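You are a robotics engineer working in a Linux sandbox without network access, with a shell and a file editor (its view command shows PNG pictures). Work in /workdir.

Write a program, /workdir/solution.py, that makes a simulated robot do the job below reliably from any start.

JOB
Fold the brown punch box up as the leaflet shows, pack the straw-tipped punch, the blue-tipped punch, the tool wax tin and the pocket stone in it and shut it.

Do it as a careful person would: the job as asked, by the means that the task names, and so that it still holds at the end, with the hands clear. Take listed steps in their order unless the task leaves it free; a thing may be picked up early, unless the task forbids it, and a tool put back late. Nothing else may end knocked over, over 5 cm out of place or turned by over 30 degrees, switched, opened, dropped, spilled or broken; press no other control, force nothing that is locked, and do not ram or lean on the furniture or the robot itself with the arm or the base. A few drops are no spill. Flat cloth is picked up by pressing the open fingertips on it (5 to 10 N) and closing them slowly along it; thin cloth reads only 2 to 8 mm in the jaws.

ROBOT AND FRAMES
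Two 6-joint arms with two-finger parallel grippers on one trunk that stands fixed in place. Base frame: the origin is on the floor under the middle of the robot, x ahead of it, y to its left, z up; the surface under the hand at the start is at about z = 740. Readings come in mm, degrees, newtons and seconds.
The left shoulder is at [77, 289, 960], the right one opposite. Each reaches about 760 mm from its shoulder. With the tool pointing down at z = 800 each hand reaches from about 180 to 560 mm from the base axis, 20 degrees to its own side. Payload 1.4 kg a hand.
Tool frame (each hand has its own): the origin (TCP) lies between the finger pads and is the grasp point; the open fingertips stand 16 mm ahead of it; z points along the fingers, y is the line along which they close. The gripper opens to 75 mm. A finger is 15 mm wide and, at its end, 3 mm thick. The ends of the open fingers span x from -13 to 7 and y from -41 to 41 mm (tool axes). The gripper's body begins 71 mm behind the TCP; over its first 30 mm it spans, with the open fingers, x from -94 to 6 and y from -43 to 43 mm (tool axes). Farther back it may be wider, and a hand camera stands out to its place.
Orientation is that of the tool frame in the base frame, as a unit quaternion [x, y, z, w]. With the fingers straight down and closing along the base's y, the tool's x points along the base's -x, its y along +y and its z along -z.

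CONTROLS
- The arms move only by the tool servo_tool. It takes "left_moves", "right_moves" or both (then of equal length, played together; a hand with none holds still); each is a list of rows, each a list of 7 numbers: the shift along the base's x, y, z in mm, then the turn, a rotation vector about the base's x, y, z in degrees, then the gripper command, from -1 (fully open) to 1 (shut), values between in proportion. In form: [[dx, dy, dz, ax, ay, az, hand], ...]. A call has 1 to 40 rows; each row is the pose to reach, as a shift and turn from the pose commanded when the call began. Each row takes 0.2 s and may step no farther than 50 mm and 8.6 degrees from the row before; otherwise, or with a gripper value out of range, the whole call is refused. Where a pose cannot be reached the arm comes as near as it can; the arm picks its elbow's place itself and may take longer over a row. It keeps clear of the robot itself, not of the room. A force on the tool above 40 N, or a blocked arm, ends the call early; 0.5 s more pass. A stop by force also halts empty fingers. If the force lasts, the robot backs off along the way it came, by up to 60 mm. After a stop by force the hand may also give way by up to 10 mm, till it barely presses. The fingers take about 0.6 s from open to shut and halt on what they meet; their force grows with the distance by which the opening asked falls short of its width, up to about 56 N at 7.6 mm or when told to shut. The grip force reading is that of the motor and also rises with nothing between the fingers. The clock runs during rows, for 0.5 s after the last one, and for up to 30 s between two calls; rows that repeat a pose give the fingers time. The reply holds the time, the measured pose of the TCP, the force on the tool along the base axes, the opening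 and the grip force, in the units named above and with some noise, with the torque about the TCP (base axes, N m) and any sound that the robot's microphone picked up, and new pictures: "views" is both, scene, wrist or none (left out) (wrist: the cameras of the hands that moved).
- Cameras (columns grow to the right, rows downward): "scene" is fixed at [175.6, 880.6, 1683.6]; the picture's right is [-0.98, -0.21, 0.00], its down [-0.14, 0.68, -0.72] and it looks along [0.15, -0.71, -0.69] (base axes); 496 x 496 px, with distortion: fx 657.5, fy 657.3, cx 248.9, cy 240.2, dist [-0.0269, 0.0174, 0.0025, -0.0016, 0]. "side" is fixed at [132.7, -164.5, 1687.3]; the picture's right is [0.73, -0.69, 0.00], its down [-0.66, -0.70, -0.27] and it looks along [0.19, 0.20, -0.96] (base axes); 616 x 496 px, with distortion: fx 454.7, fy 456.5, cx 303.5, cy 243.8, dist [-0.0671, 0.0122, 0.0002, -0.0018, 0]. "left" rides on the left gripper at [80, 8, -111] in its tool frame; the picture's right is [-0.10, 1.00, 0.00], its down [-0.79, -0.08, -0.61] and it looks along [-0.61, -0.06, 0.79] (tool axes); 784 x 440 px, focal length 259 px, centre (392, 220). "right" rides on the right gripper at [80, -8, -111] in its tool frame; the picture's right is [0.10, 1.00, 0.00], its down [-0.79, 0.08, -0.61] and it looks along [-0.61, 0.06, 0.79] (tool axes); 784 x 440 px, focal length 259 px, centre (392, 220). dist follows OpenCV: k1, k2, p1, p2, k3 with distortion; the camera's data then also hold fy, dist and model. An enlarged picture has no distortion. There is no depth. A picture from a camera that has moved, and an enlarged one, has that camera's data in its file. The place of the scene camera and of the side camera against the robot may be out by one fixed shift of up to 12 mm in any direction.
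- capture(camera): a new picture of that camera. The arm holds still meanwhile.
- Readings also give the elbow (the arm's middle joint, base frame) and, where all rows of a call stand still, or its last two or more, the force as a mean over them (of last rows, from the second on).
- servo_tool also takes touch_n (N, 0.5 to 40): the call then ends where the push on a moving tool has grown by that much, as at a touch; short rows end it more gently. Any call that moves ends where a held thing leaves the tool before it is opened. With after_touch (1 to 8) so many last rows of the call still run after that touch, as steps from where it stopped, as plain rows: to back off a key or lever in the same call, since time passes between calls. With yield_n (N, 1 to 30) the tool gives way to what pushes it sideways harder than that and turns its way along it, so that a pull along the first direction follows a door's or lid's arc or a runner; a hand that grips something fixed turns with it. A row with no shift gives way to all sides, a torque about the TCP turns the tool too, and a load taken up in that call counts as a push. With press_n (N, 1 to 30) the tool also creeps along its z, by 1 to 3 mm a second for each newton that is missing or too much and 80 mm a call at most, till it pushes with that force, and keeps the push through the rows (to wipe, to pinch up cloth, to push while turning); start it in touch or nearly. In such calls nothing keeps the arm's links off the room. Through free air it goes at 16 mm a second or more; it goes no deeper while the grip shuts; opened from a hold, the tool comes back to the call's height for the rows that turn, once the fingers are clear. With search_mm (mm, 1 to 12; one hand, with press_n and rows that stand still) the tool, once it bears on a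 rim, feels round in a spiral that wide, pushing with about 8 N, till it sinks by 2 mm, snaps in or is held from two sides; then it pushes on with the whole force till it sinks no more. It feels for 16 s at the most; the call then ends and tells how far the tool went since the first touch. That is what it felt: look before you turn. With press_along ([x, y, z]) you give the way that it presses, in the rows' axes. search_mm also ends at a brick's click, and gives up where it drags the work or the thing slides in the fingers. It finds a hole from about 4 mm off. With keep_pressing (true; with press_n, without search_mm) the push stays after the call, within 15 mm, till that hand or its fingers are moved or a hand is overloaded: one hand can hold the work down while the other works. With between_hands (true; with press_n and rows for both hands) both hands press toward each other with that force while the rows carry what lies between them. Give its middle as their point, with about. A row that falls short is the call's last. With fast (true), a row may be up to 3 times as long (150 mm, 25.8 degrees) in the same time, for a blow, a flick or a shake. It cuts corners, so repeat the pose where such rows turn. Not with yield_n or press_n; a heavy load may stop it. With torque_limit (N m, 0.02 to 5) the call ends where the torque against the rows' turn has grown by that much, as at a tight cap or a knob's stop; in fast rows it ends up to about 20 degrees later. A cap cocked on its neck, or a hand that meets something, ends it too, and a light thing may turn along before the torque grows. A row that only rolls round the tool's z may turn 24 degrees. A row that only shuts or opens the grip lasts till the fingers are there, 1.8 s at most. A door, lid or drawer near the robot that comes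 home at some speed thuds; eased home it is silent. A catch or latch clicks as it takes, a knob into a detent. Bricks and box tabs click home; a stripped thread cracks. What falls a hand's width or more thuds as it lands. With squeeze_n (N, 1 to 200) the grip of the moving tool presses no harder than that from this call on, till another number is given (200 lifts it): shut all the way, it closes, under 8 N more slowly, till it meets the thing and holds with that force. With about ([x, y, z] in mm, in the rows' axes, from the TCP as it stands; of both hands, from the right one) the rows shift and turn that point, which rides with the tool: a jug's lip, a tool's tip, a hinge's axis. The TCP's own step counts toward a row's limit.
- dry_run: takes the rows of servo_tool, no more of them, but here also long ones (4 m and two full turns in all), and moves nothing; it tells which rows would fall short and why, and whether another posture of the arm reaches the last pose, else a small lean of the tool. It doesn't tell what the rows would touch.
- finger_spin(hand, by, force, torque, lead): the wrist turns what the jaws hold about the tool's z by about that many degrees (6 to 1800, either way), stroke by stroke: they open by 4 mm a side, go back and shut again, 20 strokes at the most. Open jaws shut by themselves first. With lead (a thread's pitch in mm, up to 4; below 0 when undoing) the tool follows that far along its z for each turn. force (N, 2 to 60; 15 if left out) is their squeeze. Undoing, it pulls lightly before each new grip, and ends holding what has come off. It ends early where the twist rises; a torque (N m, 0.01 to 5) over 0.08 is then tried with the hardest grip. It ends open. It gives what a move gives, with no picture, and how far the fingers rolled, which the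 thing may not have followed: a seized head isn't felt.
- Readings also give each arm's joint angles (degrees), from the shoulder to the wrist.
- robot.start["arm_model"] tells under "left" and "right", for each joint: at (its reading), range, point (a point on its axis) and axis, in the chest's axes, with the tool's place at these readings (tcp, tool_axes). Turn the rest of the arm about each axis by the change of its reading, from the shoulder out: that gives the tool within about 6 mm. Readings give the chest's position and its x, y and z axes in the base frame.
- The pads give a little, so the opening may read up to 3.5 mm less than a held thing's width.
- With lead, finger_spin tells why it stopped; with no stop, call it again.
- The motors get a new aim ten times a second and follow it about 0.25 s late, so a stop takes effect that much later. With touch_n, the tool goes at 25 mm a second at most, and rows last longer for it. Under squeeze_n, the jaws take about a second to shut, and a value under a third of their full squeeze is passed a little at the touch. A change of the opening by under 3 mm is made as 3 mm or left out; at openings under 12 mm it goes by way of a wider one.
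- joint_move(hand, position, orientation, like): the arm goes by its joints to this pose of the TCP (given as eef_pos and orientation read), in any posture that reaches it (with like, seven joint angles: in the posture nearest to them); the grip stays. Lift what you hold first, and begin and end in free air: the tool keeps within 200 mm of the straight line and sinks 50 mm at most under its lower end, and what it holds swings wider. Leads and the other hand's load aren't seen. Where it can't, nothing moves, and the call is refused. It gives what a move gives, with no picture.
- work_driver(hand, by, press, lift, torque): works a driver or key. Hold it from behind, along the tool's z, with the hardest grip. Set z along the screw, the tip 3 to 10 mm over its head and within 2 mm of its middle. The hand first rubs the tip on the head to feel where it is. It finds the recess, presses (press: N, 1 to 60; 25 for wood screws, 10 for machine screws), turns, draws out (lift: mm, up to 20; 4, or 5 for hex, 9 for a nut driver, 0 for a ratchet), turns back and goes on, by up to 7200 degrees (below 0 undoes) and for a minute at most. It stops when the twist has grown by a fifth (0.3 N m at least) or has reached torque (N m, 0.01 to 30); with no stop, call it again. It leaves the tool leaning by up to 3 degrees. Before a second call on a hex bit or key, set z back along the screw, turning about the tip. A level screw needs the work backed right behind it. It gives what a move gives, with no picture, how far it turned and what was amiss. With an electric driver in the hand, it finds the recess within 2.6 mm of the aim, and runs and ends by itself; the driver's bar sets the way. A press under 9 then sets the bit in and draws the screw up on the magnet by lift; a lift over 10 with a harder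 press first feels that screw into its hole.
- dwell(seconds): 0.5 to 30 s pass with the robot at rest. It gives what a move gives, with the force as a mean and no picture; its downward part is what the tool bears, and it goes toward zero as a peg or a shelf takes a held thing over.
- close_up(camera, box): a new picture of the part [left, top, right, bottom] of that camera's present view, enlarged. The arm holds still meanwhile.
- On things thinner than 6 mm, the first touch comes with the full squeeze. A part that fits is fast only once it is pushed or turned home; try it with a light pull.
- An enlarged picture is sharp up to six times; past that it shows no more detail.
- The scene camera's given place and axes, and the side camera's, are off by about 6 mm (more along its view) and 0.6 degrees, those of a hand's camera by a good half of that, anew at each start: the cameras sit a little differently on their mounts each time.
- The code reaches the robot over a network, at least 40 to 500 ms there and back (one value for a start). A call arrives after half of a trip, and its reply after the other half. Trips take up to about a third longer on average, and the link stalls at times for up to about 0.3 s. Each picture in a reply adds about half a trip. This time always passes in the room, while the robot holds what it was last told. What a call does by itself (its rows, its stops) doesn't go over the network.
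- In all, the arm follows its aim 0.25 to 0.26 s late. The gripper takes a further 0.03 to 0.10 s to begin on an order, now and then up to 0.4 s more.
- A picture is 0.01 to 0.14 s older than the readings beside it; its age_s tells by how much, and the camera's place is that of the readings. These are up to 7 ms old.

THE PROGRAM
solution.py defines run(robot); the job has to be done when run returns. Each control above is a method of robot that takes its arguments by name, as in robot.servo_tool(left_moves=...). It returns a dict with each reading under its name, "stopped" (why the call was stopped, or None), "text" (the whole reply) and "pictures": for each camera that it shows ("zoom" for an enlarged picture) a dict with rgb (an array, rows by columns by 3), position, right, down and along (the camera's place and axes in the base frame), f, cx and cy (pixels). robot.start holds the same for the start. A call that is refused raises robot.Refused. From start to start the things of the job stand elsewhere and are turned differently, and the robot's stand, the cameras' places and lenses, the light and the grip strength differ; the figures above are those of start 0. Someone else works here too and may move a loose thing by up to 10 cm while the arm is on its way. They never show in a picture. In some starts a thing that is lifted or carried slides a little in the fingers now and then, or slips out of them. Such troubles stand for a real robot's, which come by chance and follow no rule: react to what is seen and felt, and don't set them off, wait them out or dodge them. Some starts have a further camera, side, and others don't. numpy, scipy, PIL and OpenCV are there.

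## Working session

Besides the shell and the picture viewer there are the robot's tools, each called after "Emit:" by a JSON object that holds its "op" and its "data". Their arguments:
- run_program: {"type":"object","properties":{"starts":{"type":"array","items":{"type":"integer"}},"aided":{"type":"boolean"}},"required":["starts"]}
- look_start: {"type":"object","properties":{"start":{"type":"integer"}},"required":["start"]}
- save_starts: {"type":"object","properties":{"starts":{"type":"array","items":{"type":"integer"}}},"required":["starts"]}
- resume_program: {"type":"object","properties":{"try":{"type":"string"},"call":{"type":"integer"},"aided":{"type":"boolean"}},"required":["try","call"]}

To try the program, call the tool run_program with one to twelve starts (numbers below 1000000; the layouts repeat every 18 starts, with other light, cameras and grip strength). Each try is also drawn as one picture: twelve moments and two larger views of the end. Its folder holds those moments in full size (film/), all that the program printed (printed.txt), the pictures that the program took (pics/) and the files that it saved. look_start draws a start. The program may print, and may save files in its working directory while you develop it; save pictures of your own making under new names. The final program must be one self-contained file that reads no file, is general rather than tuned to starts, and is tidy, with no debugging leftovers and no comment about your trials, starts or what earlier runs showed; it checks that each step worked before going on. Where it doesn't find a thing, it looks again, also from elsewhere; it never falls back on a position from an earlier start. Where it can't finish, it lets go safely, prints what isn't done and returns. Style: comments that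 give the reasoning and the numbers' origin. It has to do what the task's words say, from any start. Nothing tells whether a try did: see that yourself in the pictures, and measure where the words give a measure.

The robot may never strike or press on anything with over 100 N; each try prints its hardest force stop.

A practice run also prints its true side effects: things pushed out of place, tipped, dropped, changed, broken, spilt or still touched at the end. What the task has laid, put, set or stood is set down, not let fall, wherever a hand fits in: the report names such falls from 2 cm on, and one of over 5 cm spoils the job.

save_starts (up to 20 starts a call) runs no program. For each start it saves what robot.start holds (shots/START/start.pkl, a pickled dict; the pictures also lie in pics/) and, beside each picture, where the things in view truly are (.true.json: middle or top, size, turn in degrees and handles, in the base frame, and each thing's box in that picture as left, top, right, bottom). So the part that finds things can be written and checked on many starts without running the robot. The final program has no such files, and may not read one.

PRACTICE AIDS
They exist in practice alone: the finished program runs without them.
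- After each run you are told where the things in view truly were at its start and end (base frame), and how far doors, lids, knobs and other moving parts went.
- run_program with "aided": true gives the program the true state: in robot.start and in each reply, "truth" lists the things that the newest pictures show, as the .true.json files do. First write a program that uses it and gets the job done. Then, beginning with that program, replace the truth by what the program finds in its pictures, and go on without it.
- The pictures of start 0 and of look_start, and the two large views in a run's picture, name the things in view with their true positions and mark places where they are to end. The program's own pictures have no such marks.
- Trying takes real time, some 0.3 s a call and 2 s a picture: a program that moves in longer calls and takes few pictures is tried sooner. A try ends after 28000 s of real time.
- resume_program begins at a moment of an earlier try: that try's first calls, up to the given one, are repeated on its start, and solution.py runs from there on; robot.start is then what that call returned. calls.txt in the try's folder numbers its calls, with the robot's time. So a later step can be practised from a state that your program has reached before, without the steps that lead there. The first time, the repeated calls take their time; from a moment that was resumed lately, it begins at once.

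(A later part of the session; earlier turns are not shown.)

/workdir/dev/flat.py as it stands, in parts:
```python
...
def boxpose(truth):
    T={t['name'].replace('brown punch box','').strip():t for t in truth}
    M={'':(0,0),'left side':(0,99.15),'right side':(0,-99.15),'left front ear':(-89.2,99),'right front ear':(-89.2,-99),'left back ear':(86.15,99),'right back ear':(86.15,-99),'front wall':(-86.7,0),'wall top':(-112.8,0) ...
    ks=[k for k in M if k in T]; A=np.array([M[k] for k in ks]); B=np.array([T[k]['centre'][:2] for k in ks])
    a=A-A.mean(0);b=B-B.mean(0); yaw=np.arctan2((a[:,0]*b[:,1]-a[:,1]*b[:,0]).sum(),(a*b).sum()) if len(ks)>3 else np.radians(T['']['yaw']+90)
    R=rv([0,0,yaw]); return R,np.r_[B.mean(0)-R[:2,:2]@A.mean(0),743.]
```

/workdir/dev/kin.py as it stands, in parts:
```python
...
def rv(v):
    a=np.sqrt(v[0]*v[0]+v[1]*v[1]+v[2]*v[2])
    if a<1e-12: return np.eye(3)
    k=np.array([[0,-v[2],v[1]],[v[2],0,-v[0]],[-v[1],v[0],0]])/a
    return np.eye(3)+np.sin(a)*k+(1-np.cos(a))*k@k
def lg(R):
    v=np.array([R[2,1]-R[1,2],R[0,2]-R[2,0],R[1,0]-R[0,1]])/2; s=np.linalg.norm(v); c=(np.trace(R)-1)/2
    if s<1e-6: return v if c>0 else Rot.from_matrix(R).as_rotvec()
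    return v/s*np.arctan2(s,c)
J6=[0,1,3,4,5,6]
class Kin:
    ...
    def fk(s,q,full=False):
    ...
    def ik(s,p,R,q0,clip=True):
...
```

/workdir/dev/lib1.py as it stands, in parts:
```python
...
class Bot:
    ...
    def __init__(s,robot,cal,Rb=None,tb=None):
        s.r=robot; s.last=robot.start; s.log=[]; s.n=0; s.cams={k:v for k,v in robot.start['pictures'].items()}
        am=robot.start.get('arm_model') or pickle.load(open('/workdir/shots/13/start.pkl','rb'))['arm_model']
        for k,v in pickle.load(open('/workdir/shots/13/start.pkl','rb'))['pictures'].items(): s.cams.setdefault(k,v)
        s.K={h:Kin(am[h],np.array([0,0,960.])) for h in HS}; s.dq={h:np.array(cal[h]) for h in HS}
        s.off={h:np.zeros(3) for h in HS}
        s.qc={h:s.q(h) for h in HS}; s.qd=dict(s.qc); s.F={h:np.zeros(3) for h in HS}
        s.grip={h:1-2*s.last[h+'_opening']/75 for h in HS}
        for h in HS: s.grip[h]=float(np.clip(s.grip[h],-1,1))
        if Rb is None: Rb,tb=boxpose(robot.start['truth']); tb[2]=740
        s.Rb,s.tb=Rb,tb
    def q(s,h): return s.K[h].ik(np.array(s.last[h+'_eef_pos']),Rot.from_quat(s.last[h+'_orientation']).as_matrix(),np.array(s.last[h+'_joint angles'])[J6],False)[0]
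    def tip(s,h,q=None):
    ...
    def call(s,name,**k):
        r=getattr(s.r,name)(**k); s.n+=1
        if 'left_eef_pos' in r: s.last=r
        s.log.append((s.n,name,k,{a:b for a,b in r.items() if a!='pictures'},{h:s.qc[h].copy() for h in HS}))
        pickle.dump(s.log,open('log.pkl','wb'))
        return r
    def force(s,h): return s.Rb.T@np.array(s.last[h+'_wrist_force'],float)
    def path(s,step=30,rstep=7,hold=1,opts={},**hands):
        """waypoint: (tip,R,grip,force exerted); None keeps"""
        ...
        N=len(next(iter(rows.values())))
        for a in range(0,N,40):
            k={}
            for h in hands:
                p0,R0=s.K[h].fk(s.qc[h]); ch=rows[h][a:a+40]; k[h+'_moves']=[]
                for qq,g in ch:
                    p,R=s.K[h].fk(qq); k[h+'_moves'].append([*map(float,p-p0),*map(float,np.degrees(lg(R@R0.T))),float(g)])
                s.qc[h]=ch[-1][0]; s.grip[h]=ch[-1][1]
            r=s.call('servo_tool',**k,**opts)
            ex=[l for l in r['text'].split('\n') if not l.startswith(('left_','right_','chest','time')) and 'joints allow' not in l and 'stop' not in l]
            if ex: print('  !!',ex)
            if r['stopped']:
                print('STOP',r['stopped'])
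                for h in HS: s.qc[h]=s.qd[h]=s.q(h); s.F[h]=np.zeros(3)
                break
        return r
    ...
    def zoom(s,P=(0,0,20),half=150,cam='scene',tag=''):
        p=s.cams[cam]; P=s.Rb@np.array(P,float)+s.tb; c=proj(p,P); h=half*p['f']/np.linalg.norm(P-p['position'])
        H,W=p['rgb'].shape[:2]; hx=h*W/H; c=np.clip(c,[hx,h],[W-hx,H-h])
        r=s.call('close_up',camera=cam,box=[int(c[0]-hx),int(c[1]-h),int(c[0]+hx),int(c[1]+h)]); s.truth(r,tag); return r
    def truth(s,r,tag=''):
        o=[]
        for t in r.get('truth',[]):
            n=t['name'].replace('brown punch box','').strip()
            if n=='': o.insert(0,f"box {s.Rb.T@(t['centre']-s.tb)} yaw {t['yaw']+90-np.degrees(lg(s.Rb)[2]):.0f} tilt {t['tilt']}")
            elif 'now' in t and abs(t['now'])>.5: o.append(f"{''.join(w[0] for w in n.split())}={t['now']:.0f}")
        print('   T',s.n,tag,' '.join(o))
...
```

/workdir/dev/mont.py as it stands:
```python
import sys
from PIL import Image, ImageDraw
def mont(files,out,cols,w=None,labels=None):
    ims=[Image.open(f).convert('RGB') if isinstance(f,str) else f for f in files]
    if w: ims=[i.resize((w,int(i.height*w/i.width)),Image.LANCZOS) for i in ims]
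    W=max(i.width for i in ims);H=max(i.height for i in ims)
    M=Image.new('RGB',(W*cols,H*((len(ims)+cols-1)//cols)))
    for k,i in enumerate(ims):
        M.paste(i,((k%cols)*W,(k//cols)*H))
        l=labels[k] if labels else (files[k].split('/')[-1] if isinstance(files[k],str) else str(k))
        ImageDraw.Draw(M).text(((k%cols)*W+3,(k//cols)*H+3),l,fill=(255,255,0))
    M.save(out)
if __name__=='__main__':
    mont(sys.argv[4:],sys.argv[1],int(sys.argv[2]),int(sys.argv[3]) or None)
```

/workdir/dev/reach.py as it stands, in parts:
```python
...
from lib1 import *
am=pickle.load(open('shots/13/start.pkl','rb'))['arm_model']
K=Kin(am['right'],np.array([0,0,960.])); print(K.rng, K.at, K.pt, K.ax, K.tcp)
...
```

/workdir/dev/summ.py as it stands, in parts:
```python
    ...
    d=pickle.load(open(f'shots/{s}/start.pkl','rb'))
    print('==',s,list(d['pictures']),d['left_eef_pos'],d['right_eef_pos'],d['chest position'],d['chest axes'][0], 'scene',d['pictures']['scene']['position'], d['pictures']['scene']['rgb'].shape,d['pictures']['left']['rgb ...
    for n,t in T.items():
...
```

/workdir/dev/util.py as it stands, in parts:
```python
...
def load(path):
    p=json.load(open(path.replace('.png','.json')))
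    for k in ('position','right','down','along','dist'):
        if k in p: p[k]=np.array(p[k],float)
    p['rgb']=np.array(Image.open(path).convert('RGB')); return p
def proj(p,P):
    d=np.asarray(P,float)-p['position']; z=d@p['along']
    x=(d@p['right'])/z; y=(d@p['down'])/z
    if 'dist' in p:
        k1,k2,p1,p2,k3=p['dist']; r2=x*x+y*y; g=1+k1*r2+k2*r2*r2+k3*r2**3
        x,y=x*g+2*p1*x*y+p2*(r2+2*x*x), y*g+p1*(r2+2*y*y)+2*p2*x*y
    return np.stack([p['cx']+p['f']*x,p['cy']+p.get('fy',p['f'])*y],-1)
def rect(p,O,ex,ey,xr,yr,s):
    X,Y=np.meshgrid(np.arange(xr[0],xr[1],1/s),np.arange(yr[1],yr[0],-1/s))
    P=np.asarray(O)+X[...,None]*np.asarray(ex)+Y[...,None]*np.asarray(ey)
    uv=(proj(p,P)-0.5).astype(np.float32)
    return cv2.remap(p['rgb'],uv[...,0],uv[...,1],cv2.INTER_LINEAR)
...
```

View /workdir/dev/m1.png

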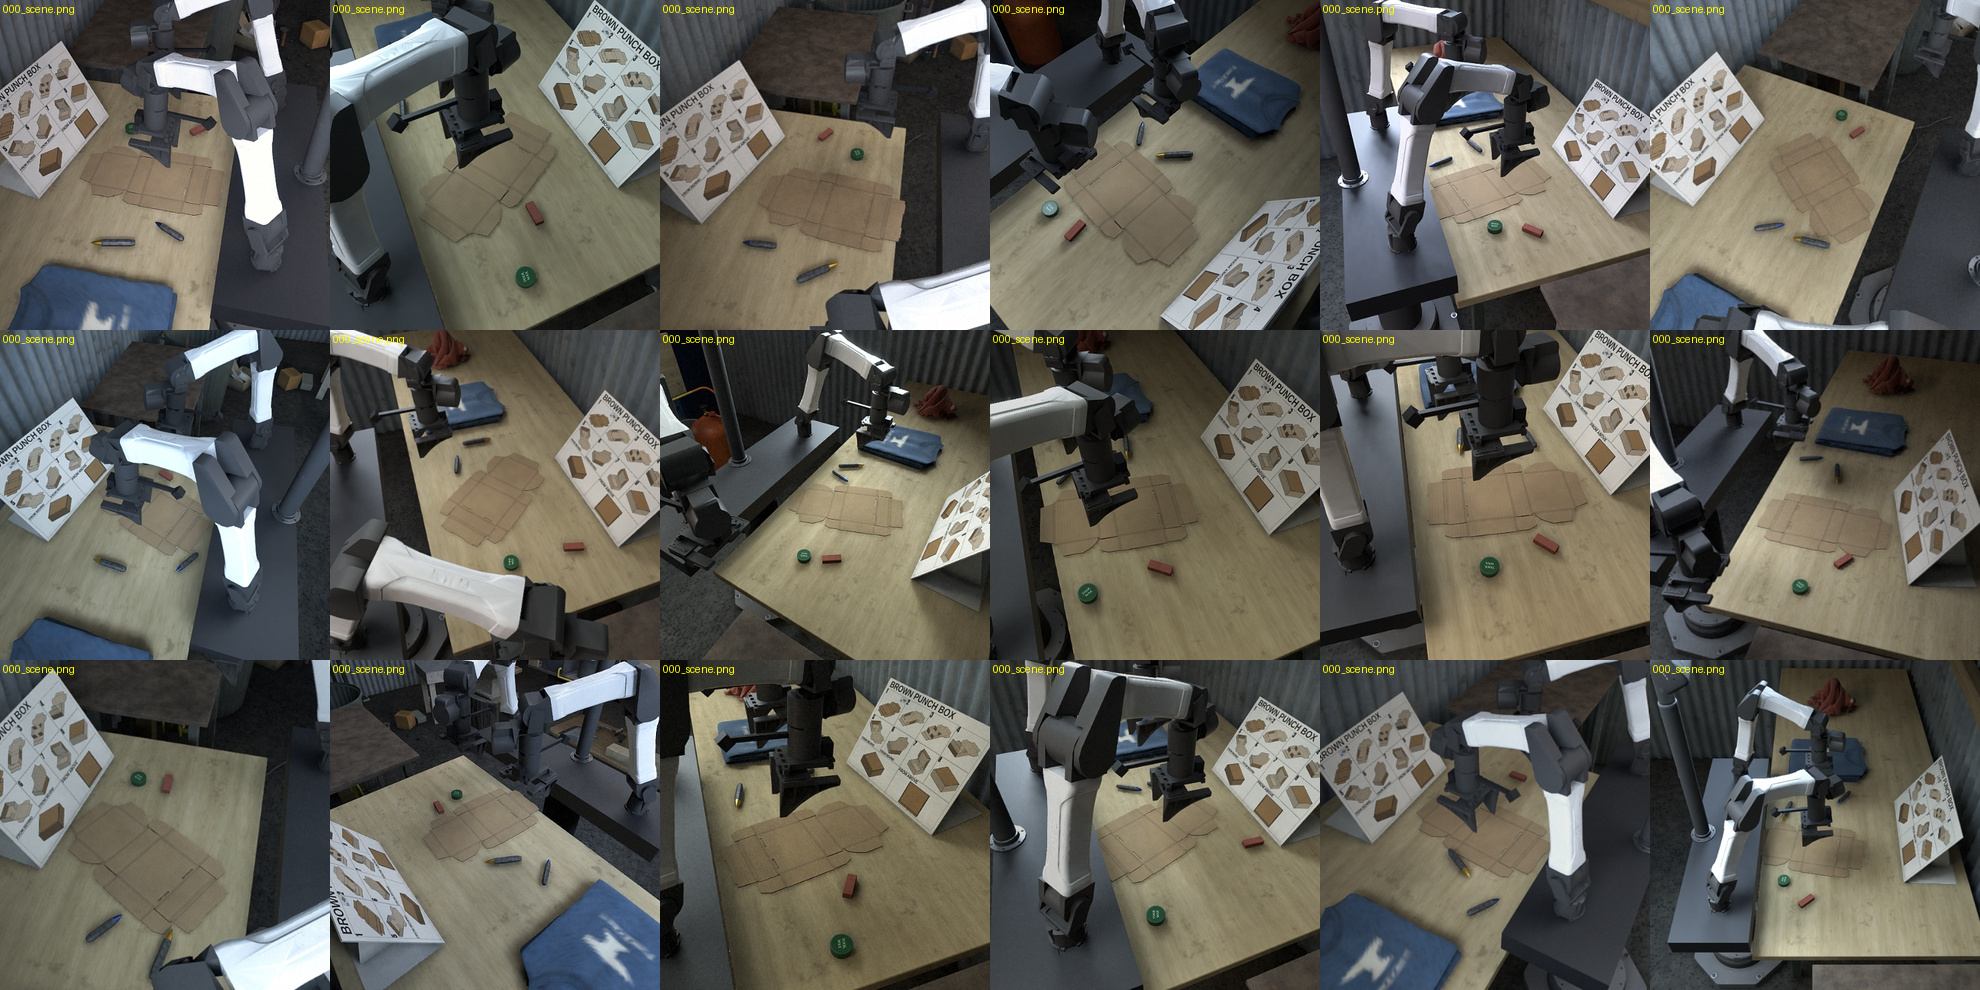

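```bash
cd /workdir; cat > dev/top.py <<'E'
import sys; sys.path.insert(0,'/workdir/dev')
from util import *
from mont import mont
ims=[]
xr=(-700,700);yr=(0,950)
for s in range(18):
    p=load(f'shots/{s}/pics/000_side.png')
    im=rect(p,(0,0,740),(0,-1,0),(1,0,0),xr,yr,.35)
    for x in range(0,950,100): cv2.line(im,(0,int((950-x)*.35)),(600,int((950-x)*.35)),(0,255,255) if x in(200,700) else (90,140,140),1)
    for y in range(-600,700,200): cv2.line(im,(int((y+700)*.35),0),(int((y+700)*.35),400),(90,140,140),1)
    ims.append(Image.fromarray(im))
mont(ims,'dev/m1.png',4)
E
python3 dev/top.py
```

```text
(no output)
```

View /workdir/dev/m1.png

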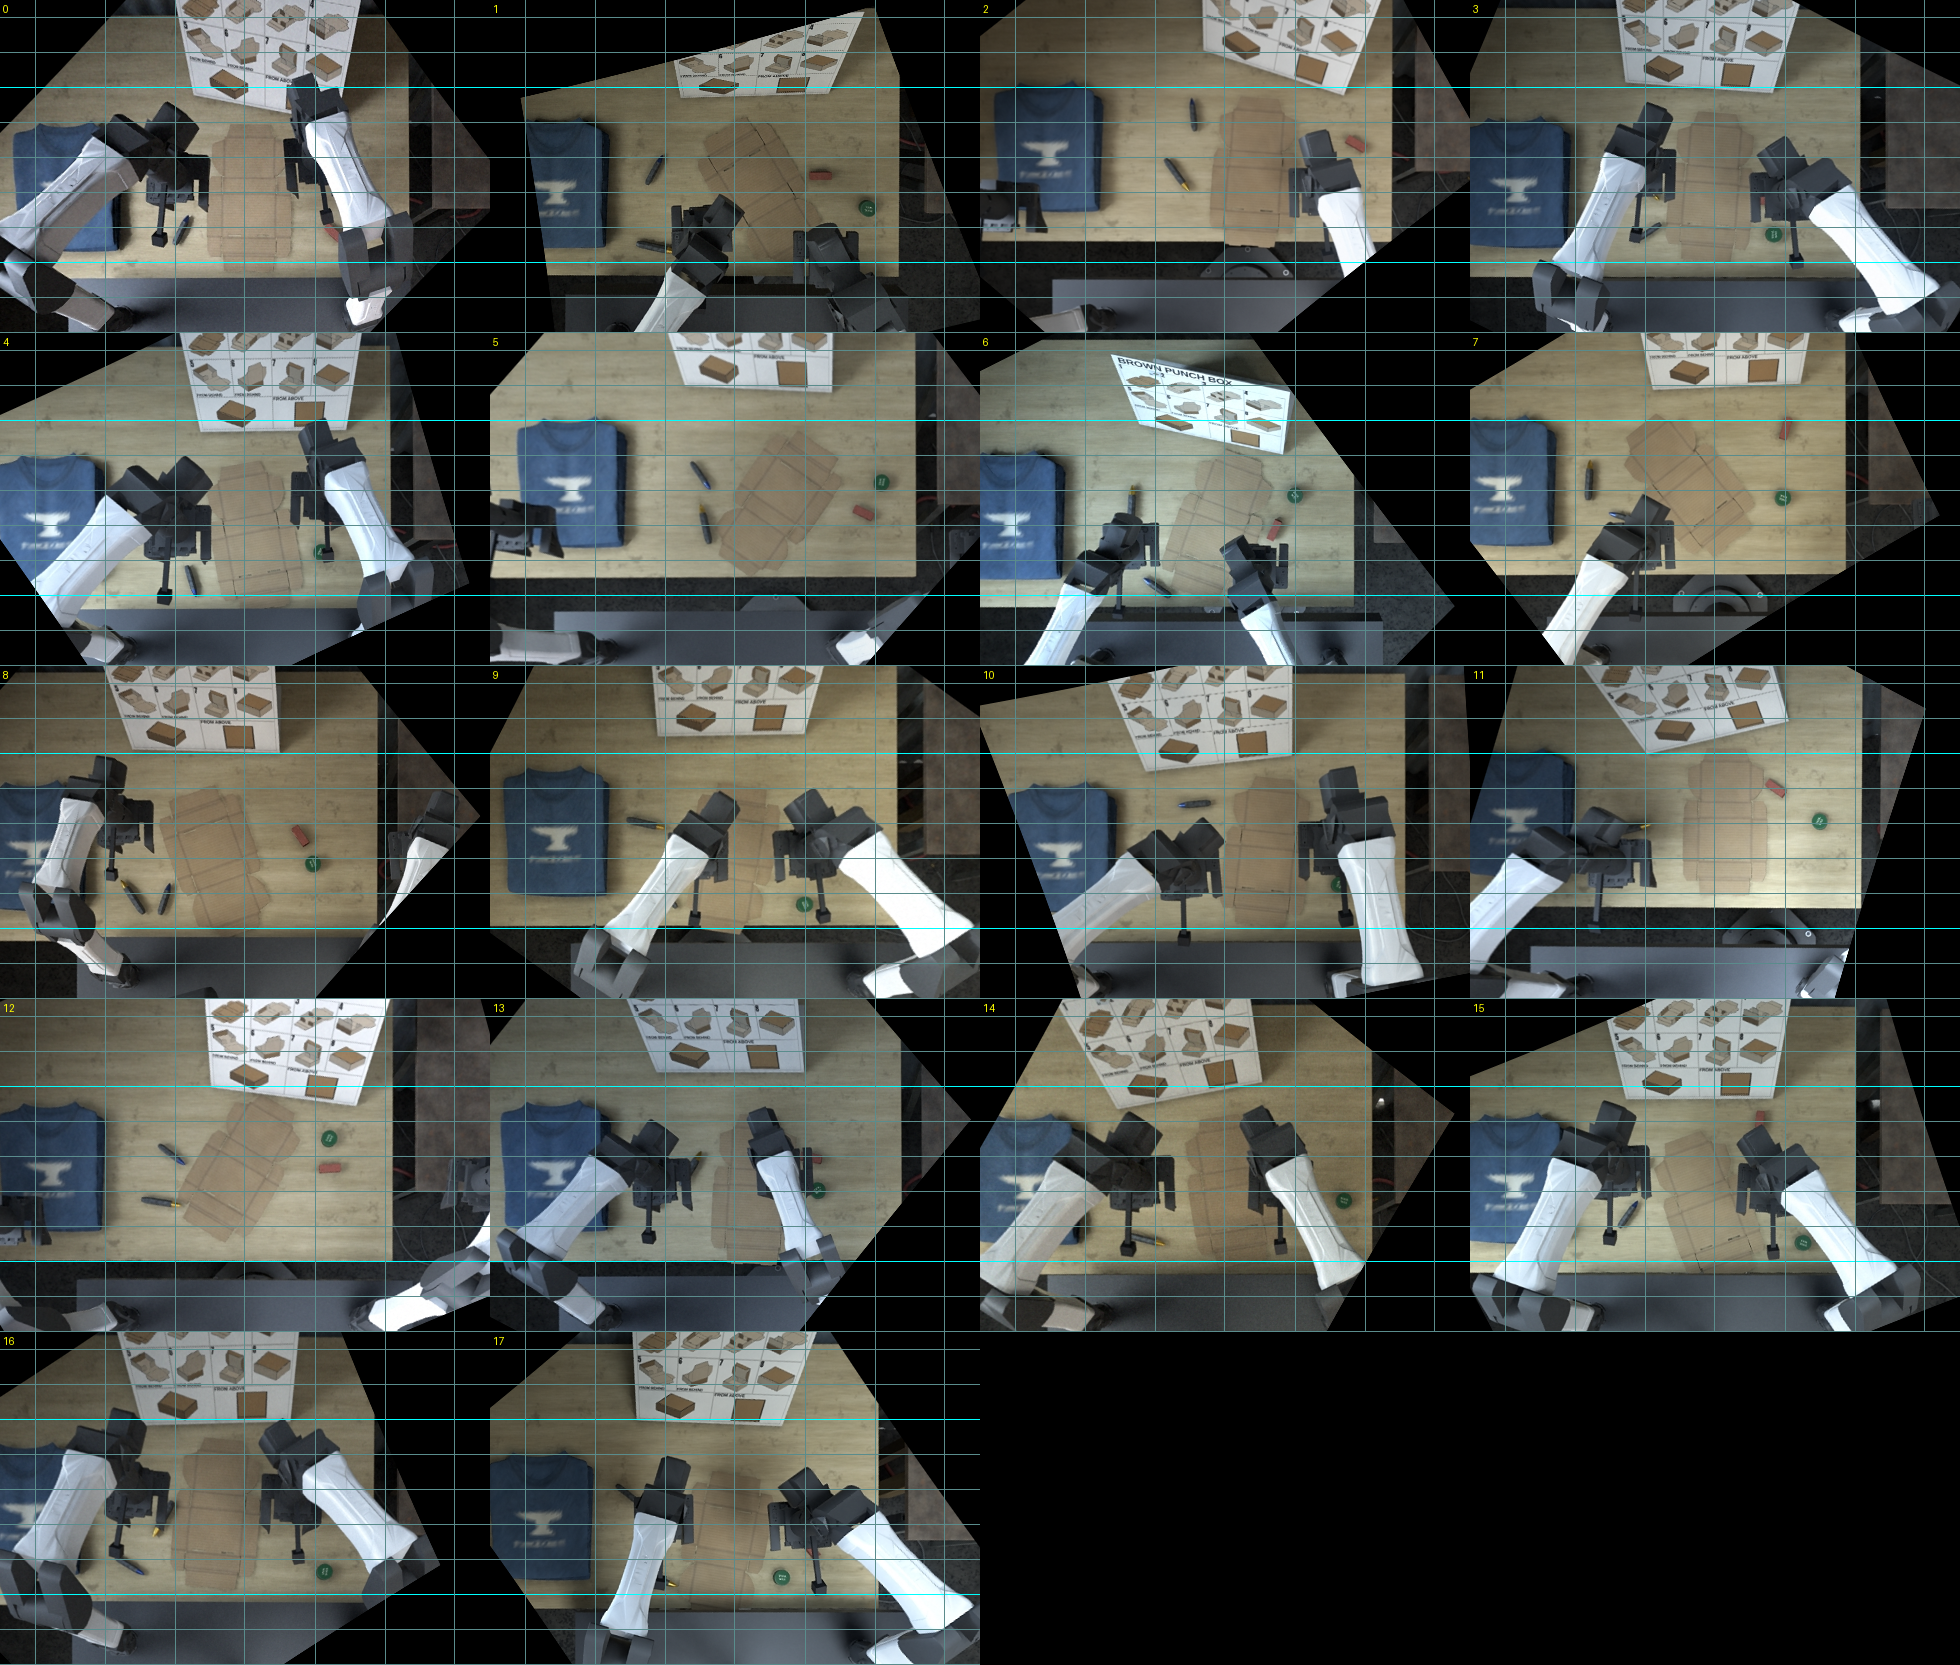

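```bash
cd /workdir; python3 - <<'E'
import sys; sys.path.insert(0,'dev')
from util import *
from mont import mont
D={1:107,2:152,5:153,6:125,7:140,11:148,12:150,13:157,14:165,16:180,0:155}
A=[];b=[]
for s,xa in D.items():
    c=load(f'shots/{s}/pics/000_side.png')['position']; k=(c[0]-xa)/(c[2]-740); A.append([1,-k]); b.append(xa); print(s,c,xa)
x=np.linalg.lstsq(np.array(A),np.array(b),rcond=None); print(x[0],x[1])
mont(['shots/17/pics/000_scene.png','shots/4/pics/000_scene.png','shots/8/pics/000_scene.png'],'dev/m1.png',3,660)
E
```

```text
1 [ 598.2   45.  1751.5] 107
2 [ 269.  -136.8 1764.7] 152
5 [ 177.3 -291.4 1834.7] 153
6 [ 618.6 -239.2 2051.7] 125
7 [ 348.   -22.7 1800.6] 140
11 [ 313.6 -384.3 1783.7] 148
12 [ 228.1  -60.  1854.2] 150
13 [ 133.3 -317.4 1990.7] 157
14 [ 209.4 -152.7 1749. ] 165
16 [ 100.4   -3.8 1737.1] 180
0 [ 132.7 -164.5 1687.3] 155
[161.24303715 105.34451874] [383.49582165]
```

View /workdir/dev/m1.png

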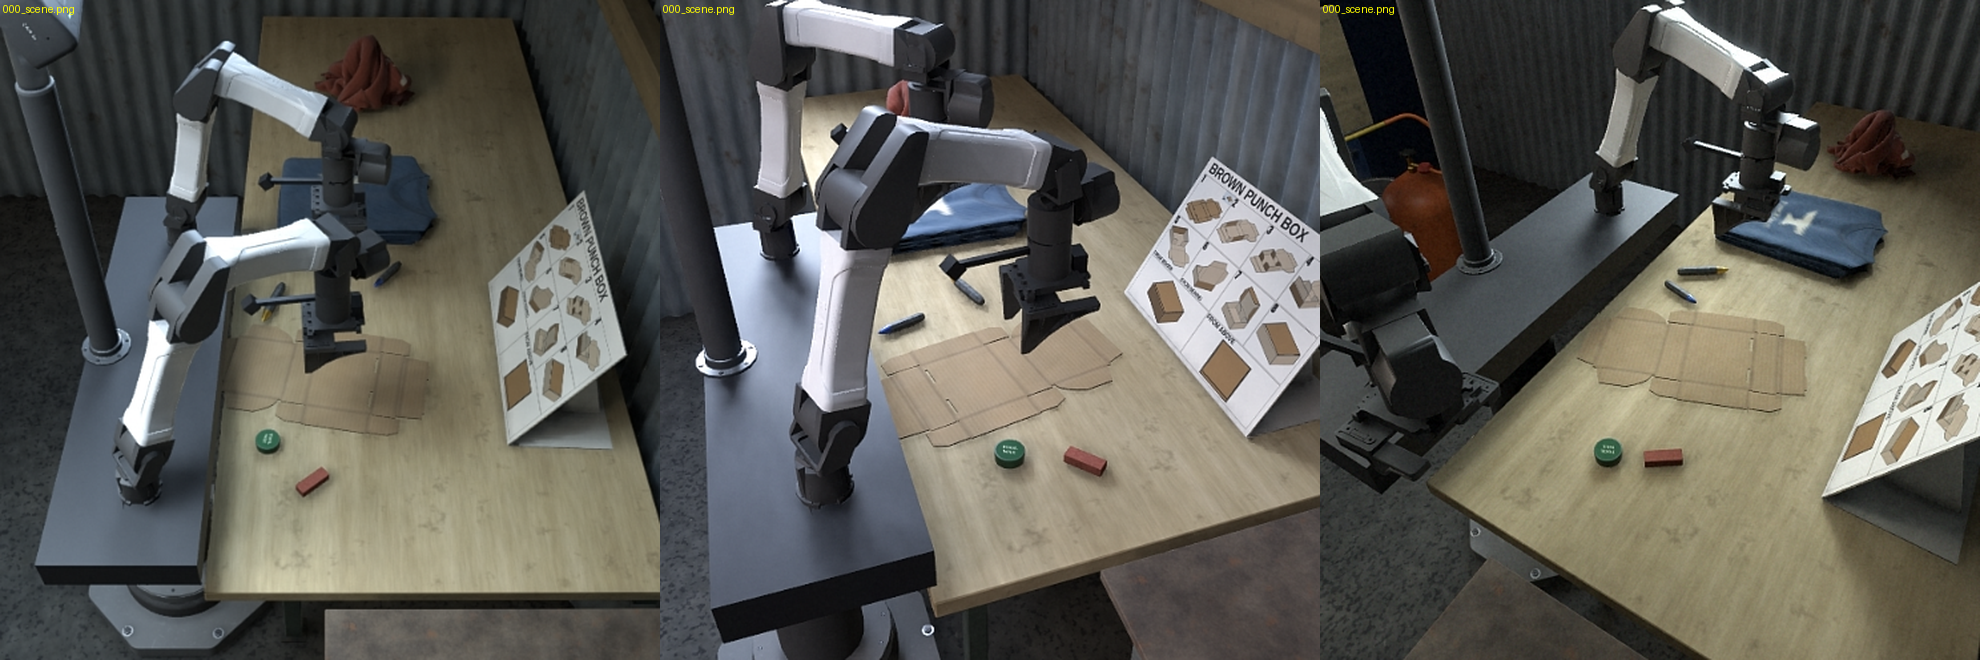

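```bash
mkdir -p /workdir/dev/state; cd /workdir; cat > dev/lib2.py <<'E'
import sys,os; sys.path.insert(0,'/workdir/dev')
import numpy as np, pickle
from kin import *
from util import proj
np.set_printoptions(suppress=True,linewidth=200,precision=1)
def Rx(a): return rv([np.radians(a),0,0])
def Ry(a): return rv([0,np.radians(a),0])
def Rz(a): return rv([0,0,np.radians(a)])
def turn(ax,a): return rv(np.asarray(ax,float)*np.radians(a))
DOWN=np.diag([-1.,1,-1]); TIP=np.array([.5,0,16.]); HS=('left','right'); OTHER={'left':'right','right':'left'}
X,Y,UP=np.eye(3); Z=np.zeros(3); TABLE=740.
KP=np.array([80,80,80,10,10,10.])
def att(yaw=0,lean=0,toward=Y):
    """hand leaning by lean degrees toward a level direction"""
    return turn(np.cross(UP,toward),lean)@Rz(yaw)@DOWN
def arc(out,a): return np.asarray(out)*np.cos(np.radians(a))+UP*np.sin(np.radians(a))
def az(d): return np.degrees(np.arctan2(d[1],d[0]))
def dirn(a): return np.array([np.cos(np.radians(a)),np.sin(np.radians(a)),0])
def wrap(a,p=360): return (a+p/2)%p-p/2
HINGE={'left side':('',(0,76.5),(0,1)),'right side':('',(0,-76.5),(0,-1)),
 'left front ear':('left side',(-60.5,99),(-1,0)),'right front ear':('right side',(-60.5,-99),(-1,0)),
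 'left back ear':('left side',(61,99),(1,0)),'right back ear':('right side',(61,-99),(1,0)),
 'front wall':('',(-64,0),(-1,0)),'wall top':('front wall',(-109.1,0),(-1,0)),'inner wall':('wall top',(-115.8,0),(-1,0)),
 'back wall':('',(64.3,0),(1,0)),'lid':('back wall',(109.4,0),(1,0)),'lid flap':('lid',(227.9,0),(1,0)),
 'left lid wing':('lid',(170,71.8),(0,1)),'right lid wing':('lid',(170,-71.8),(0,-1))}
class Box:
    def __init__(s): s.c=np.array([0,0,TABLE+1.5]); s.yaw=0; s.a={k:0. for k in HINGE}; s.tilt=0
    def frame(s,n,**over):
        if n=='': return Rz(s.yaw),s.c
        par,p,d=HINGE[n]; R,t=s.frame(par,**over); p=np.r_[p,0.]; r=turn(np.cross(np.r_[d,0.],UP),over.get(n.replace(' ','_'),s.a[n]))
        return R@r,t+R@(p-r@p)
    def at(s,n,u,v,w=0,**over):
        R,t=s.frame(n,**over); return R@[u,v,w]+t
    def hinge(s,n):
        par,p,d=HINGE[n]; R,t=s.frame(par); return R@np.r_[p,0]+t,R@np.r_[d,0]
    def __str__(s): return f"box {s.c[:2]} yaw {s.yaw:.0f} tilt {s.tilt} "+' '.join(f"{''.join(w[0] for w in k.split())}={v:.0f}" for k,v in s.a.items() if abs(v)>.6)
class Bot:
    def __init__(s,robot):
        s.r=robot; s.last=robot.start; f=s.key()
        if s.last['time_s']>0: s.__dict__.update(pickle.load(open(f,'rb'))); s.read(s.last); return
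        am=robot.start['arm_model']; s.n=0; s.cams={k:dict(v) for k,v in robot.start['pictures'].items()}
        for v in s.cams.values(): v['shape']=v.pop('rgb').shape
        s.K={h:Kin(am[h],np.array([0,0,960.])) for h in HS}
        s.dq={'left':np.array([-0.83,1.83,-1.77,2.5,0.14,2.05]),'right':np.array([0.66,-1.27,2.24,-3.37,0.88,-1.52])}
        s.off={'left':np.array([0,3,3.5]),'right':np.zeros(3)}
        s.qc={h:s.q(h) for h in HS}; s.qd=dict(s.qc); s.F={h:Z for h in HS}; s.grip={h:75. for h in HS}
        s.box=Box(); s.items={}; s.read(s.last)
    def key(s): return '/workdir/dev/state/%.1f_%.1f_%.1f.pkl'%(s.last['time_s'],s.last['left_eef_pos'][0],s.last['right_eef_pos'][0])
    def mark(s,tag):
        s.call('dwell',seconds=.5); pickle.dump({k:v for k,v in s.__dict__.items() if k not in('r','last')},open(s.key(),'wb')); print('MARK',tag,'call',s.n)
    def read(s,r):
        for t in r.get('truth',[]):
            n=t['name'].replace('brown punch box','').strip()
            if n=='': s.box.c=np.r_[t['centre'][:2],TABLE+1.5]; s.box.yaw=wrap(t['yaw']+90); s.box.tilt=t['tilt']
            elif n in HINGE: s.box.a[n]=t['now']
            elif 'centre' in t: s.items[n]=t
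    def q(s,h): return s.K[h].ik(np.array(s.last[h+'_eef_pos']),Rot.from_quat(s.last[h+'_orientation']).as_matrix(),np.array(s.last[h+'_joint angles'])[J6],False)[0]
    def tip(s,h,q=None):
        p,R=s.K[h].fk((s.q(h) if q is None else q)+s.dq[h]); return p+R@TIP+s.off[h],R
    def aim(s,h): return s.tip(h,s.qd[h])
    def call(s,name,**k):
        r=getattr(s.r,name)(**k); s.n+=1
        if 'left_eef_pos' in r: s.last=r
        s.read(r); return r
    def force(s,h): return np.array(s.last[h+'_wrist_force'],float)
    def path(s,step=30,rstep=7,hold=1,opts={},**hands):
        """waypoint: (tip,R,opening,force exerted); None keeps"""
        hands={h:v for h,v in hands.items()}
        n=max(len(v) for v in hands.values())
        rows={h:[] for h in hands}; cur={h:(*s.aim(h),s.grip[h],s.F[h]) for h in hands}; q={h:s.qd[h] for h in hands}
        for i in range(n):
            tg={}
            for h,v in hands.items():
                w=list(v[min(i,len(v)-1)])+[None]*4
                tg[h]=tuple(cur[h][j] if w[j] is None else (np.array(w[j],float) if j in(0,3) else w[j]) for j in range(4))
            m=max(max(np.linalg.norm(tg[h][0]-cur[h][0])/step,np.degrees(np.linalg.norm(lg(tg[h][1]@cur[h][1].T)))/rstep,np.linalg.norm(tg[h][3]-cur[h][3])/2.5,abs(tg[h][2]-cur[h][2])/25) for h in hands)
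            m=max(1,int(np.ceil(m-1e-3)))
            for h in hands:
                v=lg(tg[h][1]@cur[h][1].T)
                for k in range(1,m+1):
                    R=rv(v*k/m)@cur[h][1]; p=cur[h][0]+(tg[h][0]-cur[h][0])*k/m-s.off[h]-R@TIP
                    qq,e=s.K[h].ik(p,R,q[h]+s.dq[h],False); qq=qq-s.dq[h]; q[h]=qq
                    F=cur[h][3]+(tg[h][3]-cur[h][3])*k/m; J=s.K[h].fk(qq,True)[2]
                    qq=qq+np.degrees(J.T@np.r_[F,np.cross(R@TIP,F)]/1000/KP)
                    lo,hi=s.K[h].rng.T
                    if e>1 or (qq<lo+1).any() or (qq>hi-1).any(): raise RuntimeError(f'unreachable {h} wp {i} {p} {qq} {e}')
                    rows[h].append((qq,cur[h][2]+(tg[h][2]-cur[h][2])*k/m))
            cur=tg
        for h in hands: s.qd[h]=q[h]; s.F[h]=cur[h][3]
        for h in hands: rows[h]+=[rows[h][-1]]*hold
        N=len(next(iter(rows.values())))
        for a in range(0,N,40):
            k={}
            for h in hands:
                p0,R0=s.K[h].fk(s.qc[h]); ch=rows[h][a:a+40]; k[h+'_moves']=[]
                for qq,g in ch:
                    p,R=s.K[h].fk(qq); k[h+'_moves'].append([*map(float,p-p0),*map(float,np.degrees(lg(R@R0.T))),float(1-2*g/75)])
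                s.qc[h]=ch[-1][0]; s.grip[h]=ch[-1][1]
            r=s.call('servo_tool',**k,**opts)
            ex=[l for l in r['text'].split('\n') if not l.startswith(('left_','right_','chest','time')) and 'joints allow' not in l and not l.startswith('stop')]
            if ex: print('  !!',s.n,ex)
            if r['stopped']:
                for h in HS: s.qc[h]=s.qd[h]=s.q(h); s.F[h]=Z
                raise RuntimeError('STOP '+r['stopped'])
        return r
    def go(s,h,*w,**k): return s.path(**{h:list(w)},**k)
    def settle(s,h,n=2):
        want=s.aim(h)[0]
        for i in range(n):
            e=want-s.tip(h)[0]
            if np.linalg.norm(e)<1.5: break
            s.go(h,(s.aim(h)[0]+e*.8,))
        return s.aim(h)[0]-want
    def over(s,h,p,R,g=None,z=130):
        a=s.aim(h)[0]; z=TABLE+z
        s.go(h,(None,None,None,Z),(np.r_[a[:2],max(a[2],z)],),(np.r_[p[:2],max(p[2],z)],R,g),(p,))
    def show(s,tag='',hs=HS):
        print(s.n,tag,' | '.join(f"{h[0]} {s.tip(h)[0]-TABLE*UP} lag {s.aim(h)[0]-s.tip(h)[0]} F {s.force(h)} o {s.last[h+'_opening']}" for h in hs))
    def look(s,tag='',P=None,half=130,cam='scene'):
        p=s.cams[cam]; P=s.box.c+20*UP if P is None else np.array(P,float); c=proj(p,P); h=half*p['f']/np.linalg.norm(P-p['position'])
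        H,W=p['shape'][:2]; hx=h*W/H; c=np.clip(c,[hx,h],[W-hx,H-h])
        s.call('close_up',camera=cam,box=[int(c[0]-hx),int(c[1]-h),int(c[0]+hx),int(c[1]+h)]); print('  T',s.n,tag,s.box)
    def cap(s,h,tag=''):
        s.call('capture',camera=h); print('  T',s.n,tag,s.box)
E
cat > dev/st2.py <<'E'
from lib2 import *
def P3(x,y,z=0): return np.array([x,y,TABLE+z])
def flat(p,z): return np.r_[p[:2],TABLE+z]
def carry(b,h,name,to,yaw_to=None):
    t=b.items[name]; c=np.array(t['centre'],float); yaw=wrap(t['yaw'],180) if 'tin' not in name else 0; w=t['size'][1]
    b.over(h,flat(c,45),att(yaw),w+24); e=b.settle(h)
    b.go(h,(flat(c,3)+e,),step=12); b.go(h,(None,None,0),hold=5,opts=dict(squeeze_n=20))
    b.go(h,(flat(c,35)+e,),(flat(to,35),att(yaw if yaw_to is None else yaw_to)),step=20); e=b.settle(h)
    b.go(h,(flat(to,2)+e,),step=8); b.go(h,(None,None,w+20),hold=3,opts=dict(squeeze_n=200)); b.go(h,(flat(to,80),))
def drag(b,c,yaw):
    B=b.box; pts={'left':(0,90),'right':(0,-90)}
    R={h:att(0,25,Y*np.sign(pts[h][1])) for h in HS}
    for h in HS: b.over(h,B.at('',*pts[h],15),R[h],0)
    b.path(**{h:[(B.at('',*pts[h],1),),(None,None,None,-6*UP)] for h in HS},step=8)
    for it in range(3):
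        d=np.r_[c-B.c[:2],0]; dy=wrap(yaw-B.yaw)
        if np.linalg.norm(d)<4 and abs(dy)<1.5: break
        a={h:b.aim(h)[0] for h in HS}
        b.path(**{h:[(B.c+d*k+Rz(dy*k)@(a[h]-B.c),) for k in(.33,.66,1)] for h in HS},step=10); b.cap('right','drag')
    b.path(**{h:[(b.tip(h)[0],None,None,-4*UP),(None,None,None,Z),(b.tip(h)[0]+30*UP,)] for h in HS},step=10); b.cap('right','dragged')
def pin(b,h,p,toward,lean=35,F=18,yaw=None):
    yaw=wrap(az(toward)-90,180) if yaw is None else yaw
    b.over(h,flat(p,55),att(yaw,lean,toward),0,z=100); b.go(h,(flat(p,12),),(flat(p,2),),(None,None,None,-F*UP),step=12)
def unpin(b,h):
    p=b.tip(h)[0]; b.go(h,(p,None,None,-6*UP),(None,None,None,Z),(p+70*UP,),step=15)
def pry(b,h,name,L,T,top=26,N=12):
    """friction lift of the free edge"""
    g=OTHER[h]; H,out=b.box.hinge(name); H=flat(H,0); yaw=wrap(az(out)-90,180); F0=b.F[g]
    b.over(h,H+out*(L+12)+20*UP,att(yaw),0,z=70)
    b.path(**{h:[(H+out*(L+10)+UP,),(H+out*(L+10),None,None,-2*UP),(H+out*(L+3),),(None,None,None,-2*UP-N*out)],g:[(),(),(),(None,None,None,F0+out*N*.6)]},step=8)
    p0=b.tip(h)[0]
    def W(a,T): return (H+out*3+L*arc(out,a),None,None,-N*arc(out,a)+T*arc(out,a+90))
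    b.go(h,W(0,0),W(4,T*.5),W(10,T*.9),step=max(2,L/25)); F=T; last=0; log=[]
    for i in range(12):
        p=b.tip(h)[0]; a=np.degrees(np.arcsin(np.clip((p[2]-p0[2]-1)/L,-1,1))); log.append(round(float(a),1))
        if a>top or (p0-p)@out>L*(1-np.cos(np.radians(a)))+15: break
        if i: F+=np.clip((3-(a-last))*T*.04,-.5,.6)
        last=a; b.go(h,W(a+4,F),step=max(1.5,L/30))
    b.call('dwell',seconds=2); b.cap(h,f'pry {log} F={F:.1f}')
    p=b.tip(h)[0]
    b.path(**{h:[(flat(H+out*(L+20),p[2]-TABLE+3),None,None,Z)],g:[(None,None,None,F0)]},step=12); b.cap(h,'pried')
def swing(b,h,H,out,a0,a1,r,F,lean,da=15,Fmax=13,step=6):
    yaw=wrap(az(out)-90,180); T=F
    for a in list(np.arange(a0,a1,da))+[a1,a1]:
        b.go(h,(H+r*arc(out,a)+4*arc(out,a-90),att(yaw,lean(a),out),None,F*arc(out,a+90)),step=step)
        p=b.tip(h)[0]-H; act=(np.degrees(np.arctan2(p[2],p@out))+60)%360-60+np.degrees(4/r)
        F=float(np.clip(F+.2*r*np.radians(a-act),T*.6,Fmax))
    return F,act
def scoop(b,h,name,L,T):
    H,out=b.box.hinge(name); yaw=wrap(az(out)-90,180); G=flat(H,0)
    b.go(h,(G+out*(L+22)+25*UP,att(yaw,52,out),0),step=15)
    b.go(h,(G+out*(L+12),None,None,-2*UP),(G+out*(L-6),None,None,-2*UP-3*out),(None,None,None,-2*UP-8*out),step=8); b.show('under',[h])
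    b.go(h,*[(G+(L-7)*arc(out,a),None,None,-R*arc(out,a)+t*T*arc(out,a+90)) for a,R,t in((12,7.5,.7),(25,4.5,1),(38,2,1))],step=max(4,L/11)); b.cap(h,'scooped')
def side(b,name,top=152):
    B=b.box; H,out=B.hinge(name); h='left' if out[1]>0 else 'right'; g=OTHER[h]
    pin(b,g,B.c-out*12,-out)
    for k in range(4):
        if B.a[name]<4: pry(b,h,name,44.5,5.5)
        if B.a[name]>=4:
            scoop(b,h,name,44.5,5)
            if B.a[name]>20: break
            b.over(h,flat(H+out*70,25),None,z=40); B.a[name]=0
    H,out=B.hinge(name); lean=lambda a:np.interp(a,[40,90,150],[52,35,15])
    print(swing(b,h,H,out,55,top,35,4.5,lean)); b.call('dwell',seconds=5); b.cap(h,'over')
    yaw=wrap(az(out)-90,180)
    b.go(h,*[(H+38*arc(out,a)+4*arc(out,a-90),att(yaw,lean(a),out),None,Z) for a in np.arange(top-5,55,-12)],step=10); b.cap(h,'rest')
    b.go(h,(flat(H+out*50,90),)); unpin(b,g)
def ear(b,name,top=152):
    B=b.box; H,d=B.hinge(name); inw=-B.hinge(HINGE[name][0])[1]; h='left' if inw[1]<0 else 'right'; g=OTHER[h]
    d=np.r_[d[:2],0]; d/=np.linalg.norm(d); sg=np.sign(np.cross(d,inw)[2]); H=flat(H,24)
    phi0=wrap(az(d)+sg*90)-sg*90
    pin(b,g,B.c+inw*42-d*20,inw,38,12)
    J1=az(H-[60,300 if h=='left' else -300,0])
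    def W(a,z=0,r=33):
        ph=phi0+sg*a; return (H+dirn(ph)*r+z*UP,att(np.clip(ph,J1-108,J1+108)))
    a=B.a[name]; p,R=W(a,45)
    b.over(h,p,att(0),40,z=90); b.go(h,(None,att(np.clip(phi0+sg*a,J1-108,J1+108)/2)),(None,R)); b.go(h,W(a),step=12); b.go(h,(None,None,0),hold=4,opts=dict(squeeze_n=25)); b.cap(h,'pinched')
    b.go(h,*[W(x) for x in np.linspace(a,top,16)],step=8); b.call('dwell',seconds=3); b.cap(h,'over'); b.show('',[h])
    b.go(h,*[W(x) for x in np.linspace(top,92,6)],step=8); b.go(h,(None,None,24),hold=3,opts=dict(squeeze_n=200)); b.go(h,W(92,60),step=15); b.cap(h,'rest')
    b.go(h,(flat(H-inw*40,130),att(0))); unpin(b,g)
E
cat > solution.py <<'E'
import sys; sys.path.insert(0,'/workdir/dev')
from st2 import *
def run(robot):
    b=Bot(robot)
    carry(b,'right','tool wax tin',P3(510,-330)); carry(b,'right','pocket stone',P3(530,-240),0)
    carry(b,'left','blue-tipped punch',P3(530,290),0); carry(b,'left','straw-tipped punch',P3(530,235),0)
    drag(b,[355,0],0); b.mark('P1')
    side(b,'right side'); side(b,'left side'); b.look(); b.mark('sides')
    for n in ('right front ear','right back ear','left front ear','left back ear'): ear(b,n)
    b.look(); b.mark('ears')
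E
```

```text
(no output)
```

Emit:
{"op": "run_program", "data": {"starts": [13], "aided": true}}

```text
start 13: the program crashed; ended at 60 s after 31 calls; force stops 0; side effects: none; picture: runs/024_start13/film.png
truly, at the start (base frame, mm): brown punch box middle [360.0, -50.0, 741.0], turned -93.0 degrees; straw-tipped punch middle [471.0, 128.0, 749.0], turned -31.0 degrees; brown punch box inside top [361.0, -50.0, 743.0], turned -93.0 degrees; blue-tipped punch middle [395.0, 243.0, 748.0], turned -146.0 degrees; tool wax tin middle [406.0, -231.0, 749.0], turned -53.0 degrees; pocket stone middle [499.0, -212.0, 748.0], turned -100.0 degrees; brown punch box right side middle [354.0, -149.0, 741.0], turned to -0.0 degrees (shut 90.0, open 0.0); brown punch box left front ear middle [276.0, 54.0, 741.0], turned to -0.0 degrees (shut 90.0, open 0.0); brown punch box left side middle [365.0, 49.0, 741.0], turned to -0.0 degrees (shut 90.0, open 0.0); brown punch box right back ear middle [440.0, -154.0, 741.0], turned to 0.0 degrees (shut 90.0, open 0.0); brown punch box right front ear middle [265.0, -144.0, 741.0], turned to -0.0 degrees (shut 90.0, open 0.0); brown punch box left back ear middle [451.0, 44.0, 741.0], turned to 0.0 degrees (shut 90.0, open 0.0); brown punch box front wall middle [273.0, -45.0, 741.0], turned to -0.0 degrees (shut 90.0, open 0.0); brown punch box back wall middle [446.0, -55.0, 741.0], turned to -0.0 degrees (shut 90.0, open 0.0); brown punch box wall top middle [247.0, -44.0, 741.0], turned to -0.0 degrees (shut 90.0, open 0.0); brown punch box inner wall middle [222.0, -42.0, 741.0], turned to -0.0 degrees (shut 90.0, open 0.0)
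truly, at the end (base frame, mm): brown punch box middle [360.0, -50.0, 741.0], turned -93.0 degrees; straw-tipped punch middle [471.0, 128.0, 749.0], turned -31.0 degrees; brown punch box inside top [361.0, -50.0, 743.0], turned -93.0 degrees; blue-tipped punch middle [535.0, 281.0, 748.0], turned 179.0 degrees; tool wax tin middle [506.0, -332.0, 749.0], turned -53.0 degrees; pocket stone middle [523.0, -242.0, 748.0], turned -177.0 degrees; brown punch box right lid wing middle [525.0, -148.0, 741.0], turned to 0.0 degrees (shut 90.0, open 0.0); brown punch box right back ear middle [440.0, -154.0, 741.0], turned to 0.0 degrees (shut 90.0, open 0.0); brown punch box lid middle [528.0, -59.0, 741.0], turned to -0.0 degrees (shut 90.0, open 0.0); brown punch box right side middle [354.0, -149.0, 741.0], turned to -0.0 degrees (shut 90.0, open 0.0); brown punch box lid flap middle [604.0, -64.0, 741.0], turned to 0.0 degrees (shut 90.0, open 0.0); brown punch box back wall middle [446.0, -55.0, 741.0], turned to -0.0 degrees (shut 90.0, open 0.0); folded blue t-shirt middle [490.0, 508.0, 769.0], turned -89.0 degrees; folded blue t-shirt middle [486.0, 498.0, 749.0], turned -91.0 degrees; brown punch box left lid wing middle [535.0, 29.0, 741.0], turned to 0.0 degrees (shut 90.0, open 0.0); brown punch box left back ear middle [451.0, 44.0, 741.0], turned to 0.0 degrees (shut 90.0, open 0.0)
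truly, parts that move: brown punch box right side turns from 90 (shut) to 0 (open) degrees: -0 at the start, -0 to -0 on the way, -0 at the end; brown punch box left front ear turns from 90 (shut) to 0 (open) degrees: -0 at the start, -0 to -0 on the way, -0 at the end; brown punch box left side turns from 90 (shut) to 0 (open) degrees: -0 at the start, -0 to -0 on the way, -0 at the end; brown punch box right back ear turns from 90 (shut) to 0 (open) degrees: 0 at the start, 0 to 0 on the way, 0 at the end; brown punch box right front ear turns from 90 (shut) to 0 (open) degrees: -0 at the start, -0 to -0 on the way, -0 at the end; brown punch box left back ear turns from 90 (shut) to 0 (open) degrees: 0 at the start, 0 to 0 on the way, 0 at the end; brown punch box front wall turns from 90 (shut) to 0 (open) degrees: -0 at the start, -0 to -0 on the way, -0 at the end; brown punch box back wall turns from 90 (shut) to 0 (open) degrees: -0 at the start, -0 to -0 on the way, -0 at the end
Traceback (most recent call last):
  File "solution.py", line 6, in run
    carry(b,'left','blue-tipped punch',P3(530,290),0); carry(b,'left','straw-tipped punch',P3(530,235),0)
                                                       ~~~~~^^^^^^^^^^^^^^^^^^^^^^^^^^^^^^^^^^^^^^^^^^^^^
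  File "/workdir/dev/st2.py", line 6, in carry
    b.over(h,flat(c,45),att(yaw),w+24); e=b.settle(h)
    ~~~~~~^^^^^^^^^^^^^^^^^^^^^^^^^^^^
  File "/workdir/dev/lib2.py", line 116, in over
    s.go(h,(None,None,None,Z),(np.r_[a[:2],max(a[2],z)],),(np.r_[p[:2],max(p[2],z)],R,g),(p,))
    ~~~~^^^^^^^^^^^^^^^^^^^^^^^^^^^^^^^^^^^^^^^^^^^^^^^^^^^^^^^^^^^^^^^^^^^^^^^^^^^^^^^^^^^^^^
  File "/workdir/dev/lib2.py", line 106, in go
    def go(s,h,*w,**k): return s.path(**{h:list(w)},**k)
                               ~~~~~~^^^^^^^^^^^^^^^^^^^
  File "/workdir/dev/lib2.py", line 86, in path
    if e>1 or (qq<lo+1).any() or (qq>hi-1).any(): raise RuntimeError(f'unreachable {h} wp {i} {p} {qq} {e}')
                                                  ^^^^^^^^^^^^^^^^^^^^^^^^^^^^^^^^^^^^^^^^^^^^^^^^^^^^^^^^^^
RuntimeError: unreachable left wp 1 [530.5 287.  882.5] [ 2.3 68.  19.5 89.8 89.9 -0.6] 5.116395872635682
```

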